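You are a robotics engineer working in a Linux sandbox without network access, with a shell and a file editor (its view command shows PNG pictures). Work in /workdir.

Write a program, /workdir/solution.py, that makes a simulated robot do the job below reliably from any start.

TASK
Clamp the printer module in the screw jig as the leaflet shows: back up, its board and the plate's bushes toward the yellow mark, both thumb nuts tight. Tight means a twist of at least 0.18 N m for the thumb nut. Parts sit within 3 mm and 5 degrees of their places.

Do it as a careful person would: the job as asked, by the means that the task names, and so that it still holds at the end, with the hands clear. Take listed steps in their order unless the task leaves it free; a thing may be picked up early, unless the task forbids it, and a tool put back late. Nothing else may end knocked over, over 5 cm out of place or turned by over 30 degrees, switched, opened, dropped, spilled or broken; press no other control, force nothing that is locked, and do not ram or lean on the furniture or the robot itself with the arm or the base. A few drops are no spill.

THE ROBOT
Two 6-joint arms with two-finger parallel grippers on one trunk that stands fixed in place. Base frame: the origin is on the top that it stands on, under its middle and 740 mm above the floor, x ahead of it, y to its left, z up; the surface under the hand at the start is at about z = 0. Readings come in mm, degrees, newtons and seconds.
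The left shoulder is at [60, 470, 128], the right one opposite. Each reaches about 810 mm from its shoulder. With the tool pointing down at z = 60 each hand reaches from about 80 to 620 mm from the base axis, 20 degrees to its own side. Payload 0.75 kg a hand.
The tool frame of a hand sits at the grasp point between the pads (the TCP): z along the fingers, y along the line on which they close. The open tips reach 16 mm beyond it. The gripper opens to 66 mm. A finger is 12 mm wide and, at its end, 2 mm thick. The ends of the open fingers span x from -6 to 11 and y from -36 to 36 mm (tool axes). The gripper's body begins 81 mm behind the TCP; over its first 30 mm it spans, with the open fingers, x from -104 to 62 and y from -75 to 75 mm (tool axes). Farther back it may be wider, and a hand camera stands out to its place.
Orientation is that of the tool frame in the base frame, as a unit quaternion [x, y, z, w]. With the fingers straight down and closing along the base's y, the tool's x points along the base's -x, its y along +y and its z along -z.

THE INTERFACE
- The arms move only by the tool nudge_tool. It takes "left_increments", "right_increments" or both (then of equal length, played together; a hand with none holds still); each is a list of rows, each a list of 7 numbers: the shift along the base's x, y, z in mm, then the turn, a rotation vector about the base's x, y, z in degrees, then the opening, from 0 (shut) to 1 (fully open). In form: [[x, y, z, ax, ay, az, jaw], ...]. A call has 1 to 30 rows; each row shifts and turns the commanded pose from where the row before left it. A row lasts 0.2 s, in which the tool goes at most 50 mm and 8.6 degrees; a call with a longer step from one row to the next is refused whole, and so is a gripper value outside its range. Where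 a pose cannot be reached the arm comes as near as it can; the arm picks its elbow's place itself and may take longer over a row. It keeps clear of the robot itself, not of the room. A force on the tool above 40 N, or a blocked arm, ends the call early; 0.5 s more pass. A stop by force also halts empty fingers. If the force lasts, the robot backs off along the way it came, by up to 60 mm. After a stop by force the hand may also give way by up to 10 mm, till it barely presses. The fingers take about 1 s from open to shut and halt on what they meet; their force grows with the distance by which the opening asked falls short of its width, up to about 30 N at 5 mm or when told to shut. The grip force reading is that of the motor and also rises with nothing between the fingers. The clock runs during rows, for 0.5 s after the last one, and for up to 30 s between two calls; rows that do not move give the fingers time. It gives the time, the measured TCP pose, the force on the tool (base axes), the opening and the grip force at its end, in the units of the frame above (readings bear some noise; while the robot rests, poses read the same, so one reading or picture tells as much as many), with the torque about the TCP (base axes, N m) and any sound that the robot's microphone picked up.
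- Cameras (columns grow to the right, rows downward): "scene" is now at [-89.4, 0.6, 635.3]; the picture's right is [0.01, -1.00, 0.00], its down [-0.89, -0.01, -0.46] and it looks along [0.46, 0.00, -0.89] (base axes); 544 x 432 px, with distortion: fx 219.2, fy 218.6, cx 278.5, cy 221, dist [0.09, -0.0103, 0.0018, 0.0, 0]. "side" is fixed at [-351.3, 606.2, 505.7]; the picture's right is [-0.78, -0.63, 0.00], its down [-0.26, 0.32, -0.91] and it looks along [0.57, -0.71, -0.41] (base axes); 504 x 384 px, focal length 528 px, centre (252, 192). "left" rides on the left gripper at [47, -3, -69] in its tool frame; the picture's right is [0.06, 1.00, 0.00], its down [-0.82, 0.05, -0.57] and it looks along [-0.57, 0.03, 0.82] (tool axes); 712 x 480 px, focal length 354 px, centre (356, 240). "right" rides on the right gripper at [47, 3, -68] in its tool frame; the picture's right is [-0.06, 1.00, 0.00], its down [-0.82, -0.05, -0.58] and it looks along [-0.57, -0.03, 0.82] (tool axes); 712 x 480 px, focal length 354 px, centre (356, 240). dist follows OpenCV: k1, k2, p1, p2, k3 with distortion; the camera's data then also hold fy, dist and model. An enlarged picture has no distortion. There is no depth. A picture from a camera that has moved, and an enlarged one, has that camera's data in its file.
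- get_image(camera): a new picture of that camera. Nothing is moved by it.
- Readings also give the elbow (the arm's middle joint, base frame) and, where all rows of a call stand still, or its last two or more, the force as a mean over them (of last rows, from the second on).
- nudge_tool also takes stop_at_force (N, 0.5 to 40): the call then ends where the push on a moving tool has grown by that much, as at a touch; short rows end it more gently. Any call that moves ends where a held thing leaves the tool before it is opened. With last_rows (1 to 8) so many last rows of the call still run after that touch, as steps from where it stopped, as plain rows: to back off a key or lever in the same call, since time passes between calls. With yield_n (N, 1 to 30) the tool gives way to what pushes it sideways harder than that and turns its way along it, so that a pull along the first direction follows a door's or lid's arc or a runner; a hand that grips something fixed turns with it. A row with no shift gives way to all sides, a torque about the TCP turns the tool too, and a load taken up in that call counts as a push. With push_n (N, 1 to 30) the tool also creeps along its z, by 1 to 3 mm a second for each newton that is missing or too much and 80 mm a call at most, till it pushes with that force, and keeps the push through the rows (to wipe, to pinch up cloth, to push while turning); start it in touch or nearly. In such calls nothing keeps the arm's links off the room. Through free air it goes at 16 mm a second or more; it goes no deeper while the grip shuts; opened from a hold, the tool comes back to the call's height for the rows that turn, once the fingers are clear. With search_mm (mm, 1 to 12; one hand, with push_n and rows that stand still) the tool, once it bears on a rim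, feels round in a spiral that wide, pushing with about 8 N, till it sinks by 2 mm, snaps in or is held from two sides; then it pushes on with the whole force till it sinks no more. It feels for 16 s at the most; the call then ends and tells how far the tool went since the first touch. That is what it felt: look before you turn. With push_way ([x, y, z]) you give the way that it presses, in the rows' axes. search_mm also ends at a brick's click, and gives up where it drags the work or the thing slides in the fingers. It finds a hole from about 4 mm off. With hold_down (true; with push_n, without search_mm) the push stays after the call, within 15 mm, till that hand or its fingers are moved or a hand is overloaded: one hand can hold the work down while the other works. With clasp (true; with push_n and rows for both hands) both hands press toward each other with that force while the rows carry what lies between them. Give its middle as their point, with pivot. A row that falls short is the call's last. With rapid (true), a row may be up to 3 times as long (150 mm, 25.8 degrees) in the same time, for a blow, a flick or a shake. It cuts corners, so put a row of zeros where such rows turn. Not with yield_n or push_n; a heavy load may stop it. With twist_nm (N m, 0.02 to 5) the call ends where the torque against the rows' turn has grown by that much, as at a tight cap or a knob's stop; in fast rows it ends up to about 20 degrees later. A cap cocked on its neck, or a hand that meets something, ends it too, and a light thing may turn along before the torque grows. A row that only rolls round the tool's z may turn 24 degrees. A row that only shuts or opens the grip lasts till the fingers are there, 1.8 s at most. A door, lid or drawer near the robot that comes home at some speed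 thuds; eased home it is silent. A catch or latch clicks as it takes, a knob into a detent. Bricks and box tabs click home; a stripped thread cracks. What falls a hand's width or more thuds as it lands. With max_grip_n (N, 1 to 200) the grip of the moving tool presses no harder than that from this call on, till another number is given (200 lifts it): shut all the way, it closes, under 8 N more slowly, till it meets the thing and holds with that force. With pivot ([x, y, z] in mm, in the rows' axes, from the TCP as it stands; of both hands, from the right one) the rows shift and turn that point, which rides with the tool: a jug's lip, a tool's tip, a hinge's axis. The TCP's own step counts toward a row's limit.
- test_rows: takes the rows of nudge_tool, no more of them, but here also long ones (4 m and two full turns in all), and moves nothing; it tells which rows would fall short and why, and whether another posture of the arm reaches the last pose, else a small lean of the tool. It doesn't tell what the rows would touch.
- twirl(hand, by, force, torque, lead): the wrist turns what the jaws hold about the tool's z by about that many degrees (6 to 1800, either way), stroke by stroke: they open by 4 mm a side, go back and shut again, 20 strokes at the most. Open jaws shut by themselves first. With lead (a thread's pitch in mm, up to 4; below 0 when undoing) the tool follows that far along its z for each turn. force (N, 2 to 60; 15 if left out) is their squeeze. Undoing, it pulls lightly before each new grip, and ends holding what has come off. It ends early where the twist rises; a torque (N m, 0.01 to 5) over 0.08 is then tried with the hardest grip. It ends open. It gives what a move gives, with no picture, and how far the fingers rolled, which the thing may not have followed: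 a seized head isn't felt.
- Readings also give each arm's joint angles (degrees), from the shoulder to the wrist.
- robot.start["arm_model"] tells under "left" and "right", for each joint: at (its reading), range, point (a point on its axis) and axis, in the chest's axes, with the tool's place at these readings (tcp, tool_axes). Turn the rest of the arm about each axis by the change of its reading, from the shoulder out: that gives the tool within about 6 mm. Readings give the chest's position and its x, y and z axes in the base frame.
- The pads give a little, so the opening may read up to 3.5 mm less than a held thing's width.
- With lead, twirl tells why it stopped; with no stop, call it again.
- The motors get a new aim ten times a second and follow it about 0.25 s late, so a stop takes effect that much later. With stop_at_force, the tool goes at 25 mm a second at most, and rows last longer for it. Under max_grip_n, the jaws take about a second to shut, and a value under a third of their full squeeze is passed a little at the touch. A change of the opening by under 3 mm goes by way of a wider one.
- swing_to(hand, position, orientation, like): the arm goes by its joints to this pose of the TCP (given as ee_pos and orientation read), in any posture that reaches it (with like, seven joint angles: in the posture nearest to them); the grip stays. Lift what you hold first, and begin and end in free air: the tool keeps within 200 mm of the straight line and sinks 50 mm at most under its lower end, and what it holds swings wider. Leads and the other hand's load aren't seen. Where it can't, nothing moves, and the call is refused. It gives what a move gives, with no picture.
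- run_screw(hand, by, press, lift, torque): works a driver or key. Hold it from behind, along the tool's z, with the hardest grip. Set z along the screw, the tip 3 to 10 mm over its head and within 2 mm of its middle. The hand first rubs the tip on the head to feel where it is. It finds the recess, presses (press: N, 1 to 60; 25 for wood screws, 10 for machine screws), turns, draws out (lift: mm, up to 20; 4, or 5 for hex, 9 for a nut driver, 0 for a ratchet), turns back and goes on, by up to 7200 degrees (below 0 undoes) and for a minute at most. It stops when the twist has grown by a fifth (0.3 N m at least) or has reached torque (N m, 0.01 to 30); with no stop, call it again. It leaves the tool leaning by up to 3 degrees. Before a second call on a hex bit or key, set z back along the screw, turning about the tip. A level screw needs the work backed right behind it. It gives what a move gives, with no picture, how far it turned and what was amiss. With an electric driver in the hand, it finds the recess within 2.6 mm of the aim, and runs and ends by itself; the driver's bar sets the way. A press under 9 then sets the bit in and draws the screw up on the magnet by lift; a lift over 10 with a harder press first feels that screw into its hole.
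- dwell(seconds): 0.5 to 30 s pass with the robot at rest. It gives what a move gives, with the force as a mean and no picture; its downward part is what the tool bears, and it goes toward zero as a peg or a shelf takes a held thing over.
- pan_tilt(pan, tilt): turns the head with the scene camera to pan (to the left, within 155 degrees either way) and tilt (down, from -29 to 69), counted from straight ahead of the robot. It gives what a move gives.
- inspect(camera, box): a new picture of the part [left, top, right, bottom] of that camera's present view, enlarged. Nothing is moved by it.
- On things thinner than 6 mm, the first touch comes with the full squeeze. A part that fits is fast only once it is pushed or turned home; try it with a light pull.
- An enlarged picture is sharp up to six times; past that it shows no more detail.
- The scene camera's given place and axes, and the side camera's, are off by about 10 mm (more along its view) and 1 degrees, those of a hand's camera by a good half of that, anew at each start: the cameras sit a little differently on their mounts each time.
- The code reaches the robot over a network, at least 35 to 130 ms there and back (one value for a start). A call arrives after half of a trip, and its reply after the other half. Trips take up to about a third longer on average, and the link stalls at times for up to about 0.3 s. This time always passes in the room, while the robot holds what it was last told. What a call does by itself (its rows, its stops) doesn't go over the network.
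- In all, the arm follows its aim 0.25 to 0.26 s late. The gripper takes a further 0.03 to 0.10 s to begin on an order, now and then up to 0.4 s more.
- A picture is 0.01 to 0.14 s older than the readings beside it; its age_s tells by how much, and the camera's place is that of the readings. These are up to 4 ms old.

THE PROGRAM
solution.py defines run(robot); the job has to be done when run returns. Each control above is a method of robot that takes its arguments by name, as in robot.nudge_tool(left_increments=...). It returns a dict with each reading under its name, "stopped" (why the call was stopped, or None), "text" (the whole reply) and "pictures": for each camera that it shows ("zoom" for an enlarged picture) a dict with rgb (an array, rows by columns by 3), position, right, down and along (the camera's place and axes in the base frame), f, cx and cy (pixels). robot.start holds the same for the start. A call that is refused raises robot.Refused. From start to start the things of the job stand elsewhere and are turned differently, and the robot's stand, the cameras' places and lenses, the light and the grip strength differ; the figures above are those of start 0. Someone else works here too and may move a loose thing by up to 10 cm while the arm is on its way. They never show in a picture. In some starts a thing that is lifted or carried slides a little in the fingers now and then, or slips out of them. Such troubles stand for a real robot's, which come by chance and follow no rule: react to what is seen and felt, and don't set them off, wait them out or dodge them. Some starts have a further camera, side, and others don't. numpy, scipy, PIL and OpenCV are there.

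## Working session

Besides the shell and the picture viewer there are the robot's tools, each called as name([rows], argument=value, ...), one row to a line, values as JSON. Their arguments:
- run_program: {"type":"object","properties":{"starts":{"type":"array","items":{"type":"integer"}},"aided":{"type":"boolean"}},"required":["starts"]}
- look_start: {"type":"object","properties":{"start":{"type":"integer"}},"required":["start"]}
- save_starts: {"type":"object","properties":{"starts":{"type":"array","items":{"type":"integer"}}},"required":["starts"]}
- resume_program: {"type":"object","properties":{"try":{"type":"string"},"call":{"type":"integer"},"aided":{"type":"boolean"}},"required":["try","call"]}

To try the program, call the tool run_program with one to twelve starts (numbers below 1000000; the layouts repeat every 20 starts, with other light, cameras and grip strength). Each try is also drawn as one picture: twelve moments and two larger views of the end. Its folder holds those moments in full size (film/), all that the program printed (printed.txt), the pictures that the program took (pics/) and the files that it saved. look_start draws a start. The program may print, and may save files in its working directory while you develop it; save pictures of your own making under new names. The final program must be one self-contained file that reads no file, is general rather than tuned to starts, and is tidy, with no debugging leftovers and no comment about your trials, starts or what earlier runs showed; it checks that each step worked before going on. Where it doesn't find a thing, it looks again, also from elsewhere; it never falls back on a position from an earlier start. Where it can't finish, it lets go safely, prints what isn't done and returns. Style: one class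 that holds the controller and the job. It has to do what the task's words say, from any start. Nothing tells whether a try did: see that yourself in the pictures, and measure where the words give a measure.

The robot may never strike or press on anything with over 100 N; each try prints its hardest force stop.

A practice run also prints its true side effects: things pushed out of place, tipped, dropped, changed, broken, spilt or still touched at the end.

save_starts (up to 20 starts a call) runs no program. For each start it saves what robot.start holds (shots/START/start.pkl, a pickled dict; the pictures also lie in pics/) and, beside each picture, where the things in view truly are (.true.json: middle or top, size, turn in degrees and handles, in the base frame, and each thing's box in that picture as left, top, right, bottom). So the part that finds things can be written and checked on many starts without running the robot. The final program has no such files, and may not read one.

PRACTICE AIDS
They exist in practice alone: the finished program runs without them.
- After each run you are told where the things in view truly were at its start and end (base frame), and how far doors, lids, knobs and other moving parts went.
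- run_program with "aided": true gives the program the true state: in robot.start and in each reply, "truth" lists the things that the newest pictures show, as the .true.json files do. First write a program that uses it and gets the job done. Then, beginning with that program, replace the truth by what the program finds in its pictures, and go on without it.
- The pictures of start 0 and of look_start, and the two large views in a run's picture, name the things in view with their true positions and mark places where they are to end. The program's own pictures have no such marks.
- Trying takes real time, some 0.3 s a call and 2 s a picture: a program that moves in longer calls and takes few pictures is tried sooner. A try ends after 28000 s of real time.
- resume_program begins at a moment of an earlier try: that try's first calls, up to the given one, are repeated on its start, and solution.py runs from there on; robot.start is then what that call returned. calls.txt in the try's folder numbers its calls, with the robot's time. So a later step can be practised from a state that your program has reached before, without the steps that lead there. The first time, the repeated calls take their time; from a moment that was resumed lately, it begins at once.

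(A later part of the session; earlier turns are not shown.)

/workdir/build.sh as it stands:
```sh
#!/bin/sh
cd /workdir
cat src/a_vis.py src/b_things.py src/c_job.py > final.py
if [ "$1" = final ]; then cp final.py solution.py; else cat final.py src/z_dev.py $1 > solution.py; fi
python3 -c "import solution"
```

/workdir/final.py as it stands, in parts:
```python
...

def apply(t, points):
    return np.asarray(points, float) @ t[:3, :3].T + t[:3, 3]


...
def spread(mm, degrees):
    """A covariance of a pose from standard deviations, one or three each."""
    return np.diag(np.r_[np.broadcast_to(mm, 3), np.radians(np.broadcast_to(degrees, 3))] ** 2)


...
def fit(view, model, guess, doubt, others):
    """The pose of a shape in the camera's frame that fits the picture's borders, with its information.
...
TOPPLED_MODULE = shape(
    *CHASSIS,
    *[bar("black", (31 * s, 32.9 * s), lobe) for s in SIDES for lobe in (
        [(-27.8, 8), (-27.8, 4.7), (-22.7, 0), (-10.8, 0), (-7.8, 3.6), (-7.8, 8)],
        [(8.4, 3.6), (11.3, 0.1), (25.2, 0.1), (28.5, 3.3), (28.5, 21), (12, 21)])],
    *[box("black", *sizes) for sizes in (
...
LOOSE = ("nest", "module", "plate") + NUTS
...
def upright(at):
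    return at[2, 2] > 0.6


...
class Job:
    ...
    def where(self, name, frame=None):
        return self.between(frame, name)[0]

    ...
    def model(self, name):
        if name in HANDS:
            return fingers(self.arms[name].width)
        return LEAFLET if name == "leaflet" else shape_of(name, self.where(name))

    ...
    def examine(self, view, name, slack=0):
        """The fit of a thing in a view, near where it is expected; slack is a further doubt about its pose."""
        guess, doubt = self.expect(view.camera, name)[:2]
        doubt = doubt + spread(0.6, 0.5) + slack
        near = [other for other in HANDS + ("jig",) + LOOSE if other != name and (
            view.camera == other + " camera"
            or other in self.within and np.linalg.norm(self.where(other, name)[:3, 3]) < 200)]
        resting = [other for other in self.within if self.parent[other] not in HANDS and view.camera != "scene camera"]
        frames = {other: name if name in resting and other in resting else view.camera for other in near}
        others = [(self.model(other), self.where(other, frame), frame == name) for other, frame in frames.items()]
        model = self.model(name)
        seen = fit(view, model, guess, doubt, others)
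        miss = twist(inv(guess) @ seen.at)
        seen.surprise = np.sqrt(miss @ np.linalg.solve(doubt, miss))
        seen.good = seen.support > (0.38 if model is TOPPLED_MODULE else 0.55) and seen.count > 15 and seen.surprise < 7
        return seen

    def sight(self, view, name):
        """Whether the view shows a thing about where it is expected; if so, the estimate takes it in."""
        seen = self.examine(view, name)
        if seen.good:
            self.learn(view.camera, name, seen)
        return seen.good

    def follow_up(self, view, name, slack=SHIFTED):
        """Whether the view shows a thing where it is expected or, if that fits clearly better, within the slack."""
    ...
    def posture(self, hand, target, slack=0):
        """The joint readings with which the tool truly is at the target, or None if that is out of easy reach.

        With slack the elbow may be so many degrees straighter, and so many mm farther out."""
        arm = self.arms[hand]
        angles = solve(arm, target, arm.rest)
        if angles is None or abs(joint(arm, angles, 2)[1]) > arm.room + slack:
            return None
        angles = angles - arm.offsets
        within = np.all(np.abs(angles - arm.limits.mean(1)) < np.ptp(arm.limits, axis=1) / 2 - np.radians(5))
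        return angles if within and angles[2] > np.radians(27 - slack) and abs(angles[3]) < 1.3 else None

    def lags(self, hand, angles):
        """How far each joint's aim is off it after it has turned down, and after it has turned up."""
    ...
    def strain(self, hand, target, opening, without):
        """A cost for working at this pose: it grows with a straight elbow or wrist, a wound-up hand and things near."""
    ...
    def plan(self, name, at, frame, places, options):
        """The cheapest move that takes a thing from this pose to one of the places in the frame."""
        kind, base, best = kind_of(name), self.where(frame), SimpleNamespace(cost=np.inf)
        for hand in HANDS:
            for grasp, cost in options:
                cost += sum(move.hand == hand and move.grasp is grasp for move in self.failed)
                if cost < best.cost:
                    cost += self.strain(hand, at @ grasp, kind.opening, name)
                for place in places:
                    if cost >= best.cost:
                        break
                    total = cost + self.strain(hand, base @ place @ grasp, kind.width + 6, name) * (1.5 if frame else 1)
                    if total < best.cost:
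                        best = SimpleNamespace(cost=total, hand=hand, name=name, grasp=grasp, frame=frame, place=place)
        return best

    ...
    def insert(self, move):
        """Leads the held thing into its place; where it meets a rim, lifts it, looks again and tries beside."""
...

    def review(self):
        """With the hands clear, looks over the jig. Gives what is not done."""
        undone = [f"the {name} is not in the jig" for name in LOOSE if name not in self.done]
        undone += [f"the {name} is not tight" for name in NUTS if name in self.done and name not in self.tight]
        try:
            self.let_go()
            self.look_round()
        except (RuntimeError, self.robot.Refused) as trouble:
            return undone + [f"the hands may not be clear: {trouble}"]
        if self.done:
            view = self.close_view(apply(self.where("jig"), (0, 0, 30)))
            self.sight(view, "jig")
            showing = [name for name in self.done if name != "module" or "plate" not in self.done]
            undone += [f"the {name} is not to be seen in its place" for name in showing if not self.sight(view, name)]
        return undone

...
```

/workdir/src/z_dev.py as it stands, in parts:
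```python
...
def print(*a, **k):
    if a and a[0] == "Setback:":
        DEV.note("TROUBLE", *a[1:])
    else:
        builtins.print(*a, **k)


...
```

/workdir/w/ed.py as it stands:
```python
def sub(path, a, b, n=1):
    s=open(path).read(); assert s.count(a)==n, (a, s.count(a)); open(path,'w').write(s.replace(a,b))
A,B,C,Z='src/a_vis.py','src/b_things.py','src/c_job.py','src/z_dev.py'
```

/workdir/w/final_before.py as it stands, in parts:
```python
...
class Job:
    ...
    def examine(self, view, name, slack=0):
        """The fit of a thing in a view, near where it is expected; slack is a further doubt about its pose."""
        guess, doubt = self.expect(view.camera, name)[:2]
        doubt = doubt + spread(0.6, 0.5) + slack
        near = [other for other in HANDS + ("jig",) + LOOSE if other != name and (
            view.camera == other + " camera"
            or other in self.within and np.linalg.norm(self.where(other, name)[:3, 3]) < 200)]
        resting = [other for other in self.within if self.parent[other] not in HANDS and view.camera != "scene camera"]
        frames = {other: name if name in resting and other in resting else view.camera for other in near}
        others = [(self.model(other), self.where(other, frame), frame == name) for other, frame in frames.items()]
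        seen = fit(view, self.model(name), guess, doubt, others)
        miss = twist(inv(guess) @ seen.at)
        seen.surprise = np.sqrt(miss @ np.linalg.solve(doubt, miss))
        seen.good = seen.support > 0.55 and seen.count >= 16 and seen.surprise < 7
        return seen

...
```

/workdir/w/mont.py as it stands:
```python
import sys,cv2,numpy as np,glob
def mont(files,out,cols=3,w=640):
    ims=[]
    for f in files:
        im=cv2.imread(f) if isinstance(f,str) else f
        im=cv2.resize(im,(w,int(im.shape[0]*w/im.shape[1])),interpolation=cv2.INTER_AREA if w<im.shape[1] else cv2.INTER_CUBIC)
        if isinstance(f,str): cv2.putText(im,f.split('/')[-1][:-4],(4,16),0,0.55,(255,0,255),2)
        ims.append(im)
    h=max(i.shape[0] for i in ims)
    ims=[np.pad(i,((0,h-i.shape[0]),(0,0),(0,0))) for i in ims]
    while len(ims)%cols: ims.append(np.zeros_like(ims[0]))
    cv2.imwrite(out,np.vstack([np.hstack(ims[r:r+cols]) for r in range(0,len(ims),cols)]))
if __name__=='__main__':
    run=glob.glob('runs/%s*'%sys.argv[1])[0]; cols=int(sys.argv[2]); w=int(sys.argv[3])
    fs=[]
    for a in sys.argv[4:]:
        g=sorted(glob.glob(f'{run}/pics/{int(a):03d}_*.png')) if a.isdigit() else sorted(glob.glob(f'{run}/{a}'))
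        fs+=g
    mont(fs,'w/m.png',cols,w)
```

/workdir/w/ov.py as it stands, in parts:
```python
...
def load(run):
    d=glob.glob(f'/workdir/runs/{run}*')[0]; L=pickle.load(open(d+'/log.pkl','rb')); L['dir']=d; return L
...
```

```bash
cd /workdir; for r in 20 26 29 23; do echo == $r; sed -n '/dropping at/,$p' runs/045_start$r/notes.txt | grep -E "STOPPED|TROUBLE|PLAN|FIND|BAD|grip .* 0 " | cut -c1-215 | head -24; done
```

```text
== 20
[270|391] TROUBLE dropping at -8.63 9.36
[272|394] TROUBLE dropped
[284|402] FIND nut 2 True [ 422.43 -170.17   13.93] up [-1.  0.  0.] tilt 90 36 [(1.0, 282), (0.98, 284), (0.97, 284)] 18.6s true [('nut', [413.0, -172.0, 14.0], 79.0, 90), ('nut', [265.0, -48.0, 63.0], 94.0, 0)]
[286|408] PLAN nut 2 [ 422.43 -170.17   13.93] right cost 0.15 grasp [-5.55  0.   20.79] [-0.69  0.   -0.72] to None [198.   135.     0.88] 16.7s
[298|438] grip right 0 -> 26.5 24.1
[324|477] FIND nut 2 True [193.85 133.09  -0.  ] up [-0.  0.  1.] tilt 0 6 [(0.95, 324), (0.79, 324), (0.44, 324)] 4.1s true [('nut', [197.0, 131.0, 8.0], -119.0, 0), ('nut', [265.0, -48.0, 63.0], 94.0, 0)]
[324|477] PLAN nut 2 [193.85 133.09  -0.  ] left cost 1.17 grasp [ 0.  0. 20.] [-0.5   0.87 -0.  ] to jig [-58.    0.   55.5] 0.4s
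[335|492] grip left 0 -> 27.1 24.2
[337|494] TROUBLE the nut 2 is not in the hand as it should be
[338|495] STOPPED stopped in row 1 (left hand): the held thing left the tool; the commanded pose is now the measured one
[338|495] TROUBLE the left arm was stopped
[348|507] FIND nut 2 True [192.29 131.15  -0.  ] up [-0. -0.  1.] tilt 0 6 [(0.92, 348), (0.74, 348), (0.52, 348)] 4.4s true [('nut', [195.0, 129.0, 8.0], -118.0, 0), ('nut', [265.0, -48.0, 63.0], 94.0, 0)]
[348|507] PLAN nut 2 [192.29 131.15  -0.  ] left cost 1.17 grasp [ 0.  0. 20.] [ 0.  1. -0.] to jig [-58.    0.   55.5] 0.3s
[359|523] grip left 0 -> 27.0 23.9
[365|533] STOPPED stopped in row 14 (left hand): the held thing left the tool; the commanded pose is now the measured one
[365|533] TROUBLE the left arm was stopped
[380|541] FIND nut 2 False [0. 0. 0.] up [0. 0. 1.] tilt 0 250 [(1.0, 374), (1.0, 374), (0.97, 374)] 33.4s true [('nut', [-1111.0, 1119.0, -726.0], 43.0, 90), ('nut', [265.0, -48.0, 63.0], 94.0, 0)]
[391|559] FIND nut 2 False [0. 0. 0.] up [0. 0. 1.] tilt 0 250 [(1.0, 388), (1.0, 388), (1.0, 388)] 38.2s true [('nut', [-1111.0, 1119.0, -726.0], 43.0, 90), ('nut', [265.0, -48.0, 63.0], 94.0, 0)]
[402|580] FIND nut 2 False [0. 0. 0.] up [0. 0. 1.] tilt 0 264 [(0.72, 399), (0.65, 399), (0.65, 399)] 37.9s true [('nut', [-1111.0, 1119.0, -726.0], 43.0, 90), ('nut', [265.0, -48.0, 63.0], 94.0, 0)]
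[412|600] FIND nut 2 False [0. 0. 0.] up [0. 0. 1.] tilt 0 216 [(0.72, 407), (0.71, 407), (0.67, 407)] 31.7s true [('nut', [-1111.0, 1119.0, -726.0], 43.0, 90), ('nut', [265.0, -48.0, 63.0], 94.0, 0)]
[412|600] TROUBLE the nut 2 is not to be seen
[420|619] FIND nut 2 False [0. 0. 0.] up [0. 0. 1.] tilt 0 128 [(1.0, 417), (0.95, 417), (0.89, 417)] 13.5s true [('nut', [-1111.0, 1119.0, -726.0], 43.0, 90), ('nut', [265.0, -48.0, 63.0], 94.0, 0)]
[426|628] FIND nut 2 False [0. 0. 0.] up [0. 0. 1.] tilt 0 114 [(1.0, 423), (1.0, 423), (1.0, 423)] 23.3s true [('nut', [-1111.0, 1119.0, -726.0], 43.0, 90), ('nut', [265.0, -48.0, 63.0], 94.0, 0)]
[432|638] FIND nut 2 False [0. 0. 0.] up [0. 0. 1.] tilt 0 128 [(0.74, 429), (0.73, 429), (0.7, 429)] 14.9s true [('nut', [-1111.0, 1119.0, -726.0], 43.0, 90), ('nut', [265.0, -48.0, 63.0], 94.0, 0)]
== 26
[255|371] TROUBLE dropping at -50.69 -0.74
[257|374] TROUBLE dropped
[270|382] FIND nut 1 True [254.43  -4.5   76.75] up [-0.79  0.01 -0.61] tilt 128 99 [(1.0, 266), (1.0, 265), (1.0, 265)] 22.6s true [('nut', [259.0, -12.0, 71.0], -102.0, 129), ('nut', [265.0, -98.0, 63.0], -96.0, 0
[272|391] PLAN nut 1 [254.43  -4.5   76.75] right cost 1.35 grasp [-14.55   0.    13.88] [ 0.01  0.   -1.  ] to None [102.   138.     6.17] 24.2s
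[275|413]   see nut 1 r sup 0.39 n 20 sur 0.53 [ 0.6   0.47  1.1  -0.    0.5  -0.55] BAD
[275|413]   see+ nut 1 r sup 0.46 n 22 sur 0.24 [ 0.29  0.52  1.04  0.45  0.63 -0.87] BAD
[275|413] TROUBLE the nut 1 is not where it was
[288|422] FIND nut 1 True [254.49  -4.45  76.62] up [-0.79  0.01 -0.62] tilt 128 99 [(1.0, 284), (1.0, 283), (1.0, 283)] 22.3s true [('nut', [259.0, -12.0, 71.0], -102.0, 129), ('nut', [265.0, -98.0, 63.0], -96.0, 0
[290|430] PLAN nut 1 [254.49  -4.45  76.62] right cost 1.4 grasp [-14.56   0.    13.85] [ 0.02  0.   -1.  ] to None [102.  138.    6.2] 17.6s
[293|449]   see nut 1 r sup 0.48 n 23 sur 0.39 [ 0.44  0.47  0.84  0.14  0.43 -0.47] BAD
[293|449]   see+ nut 1 r sup 0.45 n 21 sur 0.22 [ 0.08  0.54  0.75  0.74  0.49 -0.68] BAD
[293|449] TROUBLE the nut 1 is not where it was
[306|458] FIND nut 1 True [254.88  -4.45  75.91] up [-0.79  0.   -0.61] tilt 127 99 [(1.0, 301), (0.98, 302), (0.92, 301)] 24.6s true [('nut', [259.0, -12.0, 71.0], -102.0, 129), ('nut', [265.0, -98.0, 63.0], -96.0,
[308|467] PLAN nut 1 [254.88  -4.45  75.91] right cost 1.44 grasp [-14.53   0.    13.99] [ 0.01  0.   -1.  ] to None [102.   138.     6.07] 18.7s
[311|486]   see nut 1 r sup 0.44 n 21 sur 0.4 [-0.14 -0.03  0.28  0.32  0.28 -0.32] BAD
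[311|486]   see+ nut 1 r sup 0.41 n 20 sur 0.2 [-0.38  0.04  0.2   0.93  0.53 -0.22] BAD
[311|486] TROUBLE the nut 1 is not where it was
[324|495] FIND nut 1 True [254.71  -4.41  76.16] up [-0.79  0.   -0.61] tilt 128 99 [(1.0, 320), (1.0, 319), (1.0, 319)] 21.9s true [('nut', [259.0, -12.0, 71.0], -102.0, 129), ('nut', [265.0, -98.0, 63.0], -96.0, 0
[326|503] PLAN nut 1 [254.71  -4.41  76.16] right cost 1.39 grasp [-14.53   0.    13.96] [ 0.01  0.   -1.  ] to None [102.  138.    6.1] 18.6s
[329|521]   see nut 1 r sup 0.43 n 21 sur 0.35 [-0.04  0.06  0.34  0.26  0.32 -0.4 ] BAD
[329|521]   see+ nut 1 r sup 0.45 n 21 sur 0.23 [-0.39  0.17  0.17  0.95  0.82 -0.46] BAD
[329|521] TROUBLE the nut 1 is not where it was
[342|531] FIND nut 1 True [254.68  -4.4   76.13] up [-0.79  0.01 -0.61] tilt 128 99 [(1.0, 338), (0.95, 337), (0.88, 337)] 19.6s true [('nut', [259.0, -12.0, 71.0], -102.0, 129), ('nut', [265.0, -98.0, 63.0], -96.0,
[344|538] PLAN nut 1 [254.68  -4.4   76.13] right cost 1.41 grasp [-14.55   0.    13.89] [ 0.01  0.   -1.  ] to None [102.   138.     6.16] 21.1s
== 29
[262|376] TROUBLE dropping at 7.48 -16.39
[264|379] TROUBLE dropped
[273|387] FIND nut 1 True [262.07  -4.52  -0.  ] up [ 0. -0.  1.] tilt 0 18 [(1.0, 272), (0.8, 272), (0.79, 273)] 7.3s true [('nut', [257.0, 1.0, 20.0], -68.0, 180), ('nut', [315.0, -48.0, 63.0], 128.0, 0)]
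[275|390] PLAN nut 1 [262.07  -4.52  -0.  ] left cost 4.74 grasp [ 0.  0. 20.] [-1.  0. -0.] to jig [-58.    0.   55.5] 7.2s
[280|400]   see nut 1 l sup 0.45 n 36 sur 0.66 [ 0.32 -0.23  0.23  0.03  0.03  0.08] BAD
[288|410] grip left 0 -> 26.4 32.9
[290|412]   see nut 1 l sup 0.53 n 68 sur 0.38 [ 0.2   0.17  0.36 -0.22  0.88 -0.1 ] BAD
[290|412]   see+ nut 1 l sup 0.53 n 68 sur 0.34 [ 0.12  0.16  0.42 -0.27  1.39  0.15] BAD
[290|412]   see nut 1 l sup 0.53 n 68 sur 0.38 [ 0.2   0.17  0.36 -0.22  0.88 -0.1 ] BAD
[295|419]   see nut 1 l sup 0.47 n 70 sur 0.65 [ 0.34 -0.1  -0.46 -0.51 -0.32 -0.16] BAD
[295|419]   see+ nut 1 l sup 0.49 n 72 sur 0.46 [ 0.76 -0.1  -0.87 -0.31 -1.05 -0.17] BAD
[295|419]   see nut 1 l sup 0.47 n 70 sur 0.65 [ 0.34 -0.1  -0.46 -0.51 -0.32 -0.16] BAD
[295|419]   see+ nut 1 l sup 0.49 n 69 sur 0.36 [ 0.66 -0.15 -0.78 -0.73 -0.87  1.37] BAD
[295|419] TROUBLE the nut 1 is not in the hand as it should be
[314|447] FIND nut 1 True [125.8    1.49  16.1 ] up [-0. -0. -1.] tilt 180 6 [(0.98, 314), (0.8, 314), (0.62, 314)] 5.4s true []
[316|449] PLAN nut 1 [125.8    1.49  16.1 ] left cost 1.59 grasp [-8.09  8.09  1.17] [ 0.56 -0.56 -0.6 ] to None [105.   -69.    15.98] 25.1s
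[332|489] grip left 0 -> 27.3 33.4
[359|530] FIND nut 1 True [110.69 -69.18  13.93] up [-1.  0. -0.] tilt 90 6 [(0.79, 359), (0.72, 359), (0.29, 359)] 3.7s true [('nut', [104.0, -70.0, 14.0], -43.0, 90), ('nut', [315.0, -48.0, 63.0], 128.0, 0)]
[361|533] PLAN nut 1 [110.69 -69.18  13.93] right cost 0.47 grasp [-5.55  0.   20.79] [-0.69  0.   -0.72] to None [102.    99.     0.88] 18.8s
[370|561] TROUBLE the right hand cannot reach where it has to go
[385|577] FIND nut 1 True [111.09 -69.21  13.93] up [-1.  0. -0.] tilt 90 120 [(1.0, 382), (0.92, 382), (0.86, 382)] 15.3s true [('nut', [104.0, -70.0, 14.0], -43.0, 90), ('nut', [315.0, -48.0, 63.0], 128.0, 0)]
[387|585] PLAN nut 1 [111.09 -69.21  13.93] right cost 0.46 grasp [-5.55  0.   20.79] [-0.69  0.   -0.72] to None [102.    99.     0.88] 18.8s
[396|612] TROUBLE the right hand cannot reach where it has to go
[411|628] FIND nut 1 True [110.58 -68.34  13.93] up [-1.  0.  0.] tilt 90 120 [(1.0, 408), (0.93, 408), (0.85, 408)] 17.1s true [('nut', [104.0, -70.0, 14.0], -43.0, 90), ('nut', [315.0, -48.0, 63.0], 128.0, 0)]
== 23
[212|262] TROUBLE dropping at -63.59 -3.51
[214|265] TROUBLE dropped
[223|276] FIND nut 1 True [ 302.64 -235.22   -0.  ] up [-0.  0.  1.] tilt 0 6 [(0.95, 223), (0.72, 223), (0.47, 223)] 2.8s true [('nut', [405.0, 558.0, 14.0], -103.0, 90), ('nut', [302.0, -234.0, 8.0], -59.0, 0)]
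[229|276] FIND nut 2 True [399.45 560.11  13.93] up [-1.  0. -0.] tilt 90 30 [(1.0, 225), (0.93, 229), (0.92, 229)] 19.7s true [('nut', [405.0, 558.0, 14.0], -103.0, 90), ('nut', [302.0, -234.0, 8.0], -59.0, 0)]
[229|276] PLAN nut 1 [ 302.65 -235.21   -0.  ] right cost 1.19 grasp [ 0.  0. 20.] [-0.87 -0.5  -0.  ] to jig [58.   0.  55.5] 0.7s
[240|293] grip right 0 -> 27.0 22.0
[269|338] grip right 0 -> 26.4 22.2
[276|352] grip right 0 -> 26.4 22.2
[284|367] grip right 0 -> 26.4 21.8
[292|383] grip right 0 -> 26.6 22.5
[301|400] grip right 0 -> 26.4 21.7
[309|414] grip right 0 -> 26.4 22.0
[317|430] grip right 0 -> 26.4 21.8
[318|434] STOPPED stopped in row 13 (right hand): the torque grew by the amount asked; the commanded pose is now the measured one
[327|446] PLAN nut 2 [399.17 560.71  13.93] left cost 0.16 grasp [-5.55  0.   20.79] [-0.69  0.   -0.72] to None [102.   -99.     0.88] 27.0s
[336|471] TROUBLE the fingers do not get round the nut 2
[346|481] FIND nut 2 True [399.98 560.4   13.93] up [-1.  0. -0.] tilt 90 6 [(0.88, 346), (0.88, 346), (0.55, 346)] 4.7s true [('nut', [405.0, 558.0, 14.0], -103.0, 90), ('nut', [265.0, -48.0, 63.0], 59.0, 0)]
[348|484] PLAN nut 2 [399.98 560.4   13.93] left cost 0.16 grasp [-5.55  0.   20.79] [-0.69  0.   -0.72] to None [102.   -99.     0.88] 15.9s
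[357|506] TROUBLE the fingers do not get round the nut 2
[367|517] FIND nut 2 True [399.97 560.71  13.93] up [-1.  0. -0.] tilt 90 6 [(0.88, 367), (0.88, 367), (0.6, 367)] 5.2s true [('nut', [406.0, 558.0, 14.0], -103.0, 90), ('nut', [265.0, -48.0, 63.0], 59.0, 0)]
[369|519] PLAN nut 2 [399.97 560.71  13.93] left cost 0.16 grasp [-5.55  0.   20.79] [-0.69  0.   -0.72] to None [102.   -99.     0.88] 16.0s
[378|541] TROUBLE the fingers do not get round the nut 2
[388|551] FIND nut 2 True [399.95 560.94  13.93] up [-1.  0. -0.] tilt 90 6 [(0.88, 388), (0.87, 388), (0.57, 388)] 3.7s true [('nut', [406.0, 559.0, 14.0], -103.0, 90), ('nut', [265.0, -48.0, 63.0], 59.0, 0)]
[390|553] PLAN nut 2 [399.95 560.94  13.93] left cost 0.16 grasp [-5.55  0.   20.79] [-0.69  0.   -0.72] to None [102.   -99.     0.88] 16.0s
```

```bash
cd /workdir; tail -12 runs/045_start29/notes.txt | cut -c1-160; sed -i 's/^def model(f,name): .*/def model(f,name): return S.fingers(f["widths"][name]) if name in S.HANDS else S.shape_of(name,S.inv(f["frames"][None])@f["frames"][name])/' w/ov.py; n=$(grep "see plate s" runs/045_start29/notes.txt | tail -1 | sed 's/\[\([0-9]*\)|.*/\1/'); python3 w/ov.py 045_start29 2 600 $n:plate $n:jig; cp w/m.png w/m1.png; python3 w/ov.py 045_start26 2 600 "275:nut 1" "266:nut 1"; python3 -c "
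import cv2,numpy as np; cv2.imwrite('w/m.png',np.vstack([cv2.imread('w/m1.png'),cv2.imread('w/m.png')]))"
```

```text
[579|932]   twist 0.4 -0.57
[581|934] grip left 48 -> 47.5 0.1
[582|936]     step l 20.0 left [ -1.43   1.69 -10.78   0.94   0.7    0.08] lag [ 0.01 -1.58 -0.17  0.09  0.29 -0.28] F [-0.7, 1.1, -6.4]
[584|938] grip left 48 -> 47.5 0.0
[586|943]     step l 333.3 left [ 1.7   0.11 -1.8  -0.1   0.02  0.18] lag [-0.35 -1.42 -0.61 -0.11  0.1  -0.19] F [0.3, -1.3, -5.6]
[589|944]   see jig s sup 0.94 n 251 sur 0.79 [ 0.06  0.42 -0.74 -0.03  0.03 -0.02] 
[589|944]   see nest s sup 0.97 n 117 sur 0.57 [-0.03 -0.04  0.52  0.09 -0.06  0.01] 
[589|944]   see plate s sup 0.34 n 43 sur 0.21 [-0.09 -0.07  0.07  0.01  0.06 -0.01] BAD
[589|944]   see nut 2 s sup 0.87 n 47 sur 0.68 [-0.17 -0.32  0.29  0.09 -0.02  0.01] 
[589|944]   see nut 1 s sup 0.87 n 47 sur 0.36 [ 0.03 -0.19  0.22  0.06 -0.02 -0.01] 
[589|944] left offsets [-1.07  0.42 -1.06  4.14 -1.38 -5.18] mount [ 3.4  -2.16  1.15  0.57  0.19 -0.9 ]
[589|944] right offsets [ 1.62  1.01 -0.65 -5.59  0.68 -1.64] mount [ 1.65  8.36  5.33 -0.06  0.22  0.15]
```

View /workdir/w/m.png

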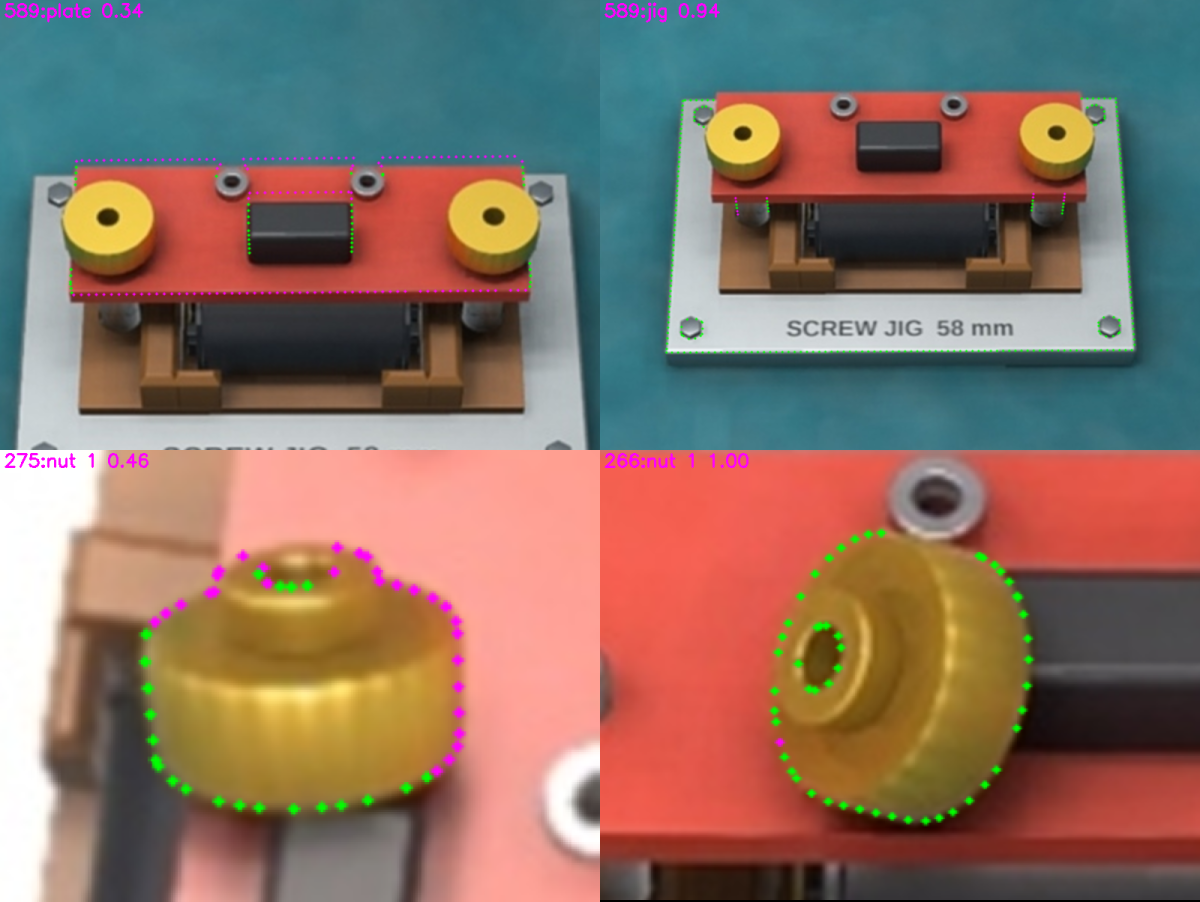

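```bash
cd /workdir; python3 - <<'E'
import sys; sys.path.insert(0,'w')
from ed import *
sub(C,'''        model = self.model(name)
        seen = fit(view, model, guess, doubt, others)
''','''        seen = fit(view, self.model(name), guess, doubt, others)
''')
sub(C,'''        seen.good = seen.support > (0.38 if model is TOPPLED_MODULE else 0.55) and seen.count > 15 and seen.surprise < 7
''','''        needed = 0.38 if name in LOOSE and not upright(self.where(name)) else 0.55
        seen.good = seen.support > needed and seen.count >= 16 and seen.surprise < 7
''')
sub(C,'''                cost += sum(move.hand == hand and move.grasp is grasp for move in self.failed)
                if cost < best.cost:
                    cost += self.strain(hand, at @ grasp, kind.opening, name)
''','''                start = at @ grasp
                cost += sum(move.hand == hand and alike(move.start, start) for move in self.failed)
                if cost < best.cost:
                    cost += self.strain(hand, start, kind.opening, name)
''')
sub(C,'''                        best = SimpleNamespace(cost=total, hand=hand, name=name, grasp=grasp, frame=frame, place=place)
''','''                        best = SimpleNamespace(cost=total, hand=hand, name=name, start=start, grasp=grasp,
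                                               frame=frame, place=place)
''')
sub(A,'''def apply(t, points):''','''def alike(a, b):
    """Whether two poses are within about 12 mm and 9 degrees of each other."""
    return np.all(np.abs(a - b) < (0.15, 0.15, 0.15, 12))


def apply(t, points):''')
sub(C,'''        With slack the elbow may be so many degrees straighter, and so many mm farther out."""''','''        With slack the joints may go up to so many degrees farther, and the elbow so many mm farther out."""''')
sub(C,'''        angles = angles - arm.offsets
        within = np.all(np.abs(angles - arm.limits.mean(1)) < np.ptp(arm.limits, axis=1) / 2 - np.radians(5))
        return angles if within and angles[2] > np.radians(27 - slack) and abs(angles[3]) < 1.3 else None
''','''        angles = angles - arm.offsets
        spare = np.degrees(np.minimum(angles - arm.limits[:, 0], arm.limits[:, 1] - angles).min())
        elbow, forearm = np.degrees(angles[2:4])
        return angles if spare > 5 - slack / 4 and elbow > 27 - slack and abs(forearm) < 74.5 + slack else None
''')
sub(C,'''            undone += [f"the {name} is not to be seen in its place" for name in showing if not self.sight(view, name)]
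''','''            undone += [f"the {name} is not to be seen in its place" for name in showing if not self.sits(view, name)]
''')
sub(C,'''    def review(self):''','''    def sits(self, view, name):
        """Whether the view shows a part within the allowance of the place that it was put in."""
        return (self.follow_up(view, name, spread((2, 2, 0.5), (0.5, 0.5, 2)))
                and np.linalg.norm((self.where(name, "jig") - self.done[name])[:2, 3]) < 3)

    def review(self):''')
E
./build.sh; awk 'length>120' final.py; python3 - <<'E'
import pickle,numpy as np
s=pickle.load(open('shots/0/start.pkl','rb')); print(s['arm_model']['left']['range'])
E
```

```text
[[-175.0, 175.0], [-104.0, 70.0], [0.0, 0.0], [2.0, 178.0], [-175.0, 175.0], [-105.0, 126.0], [-175.0, 175.0]]
```

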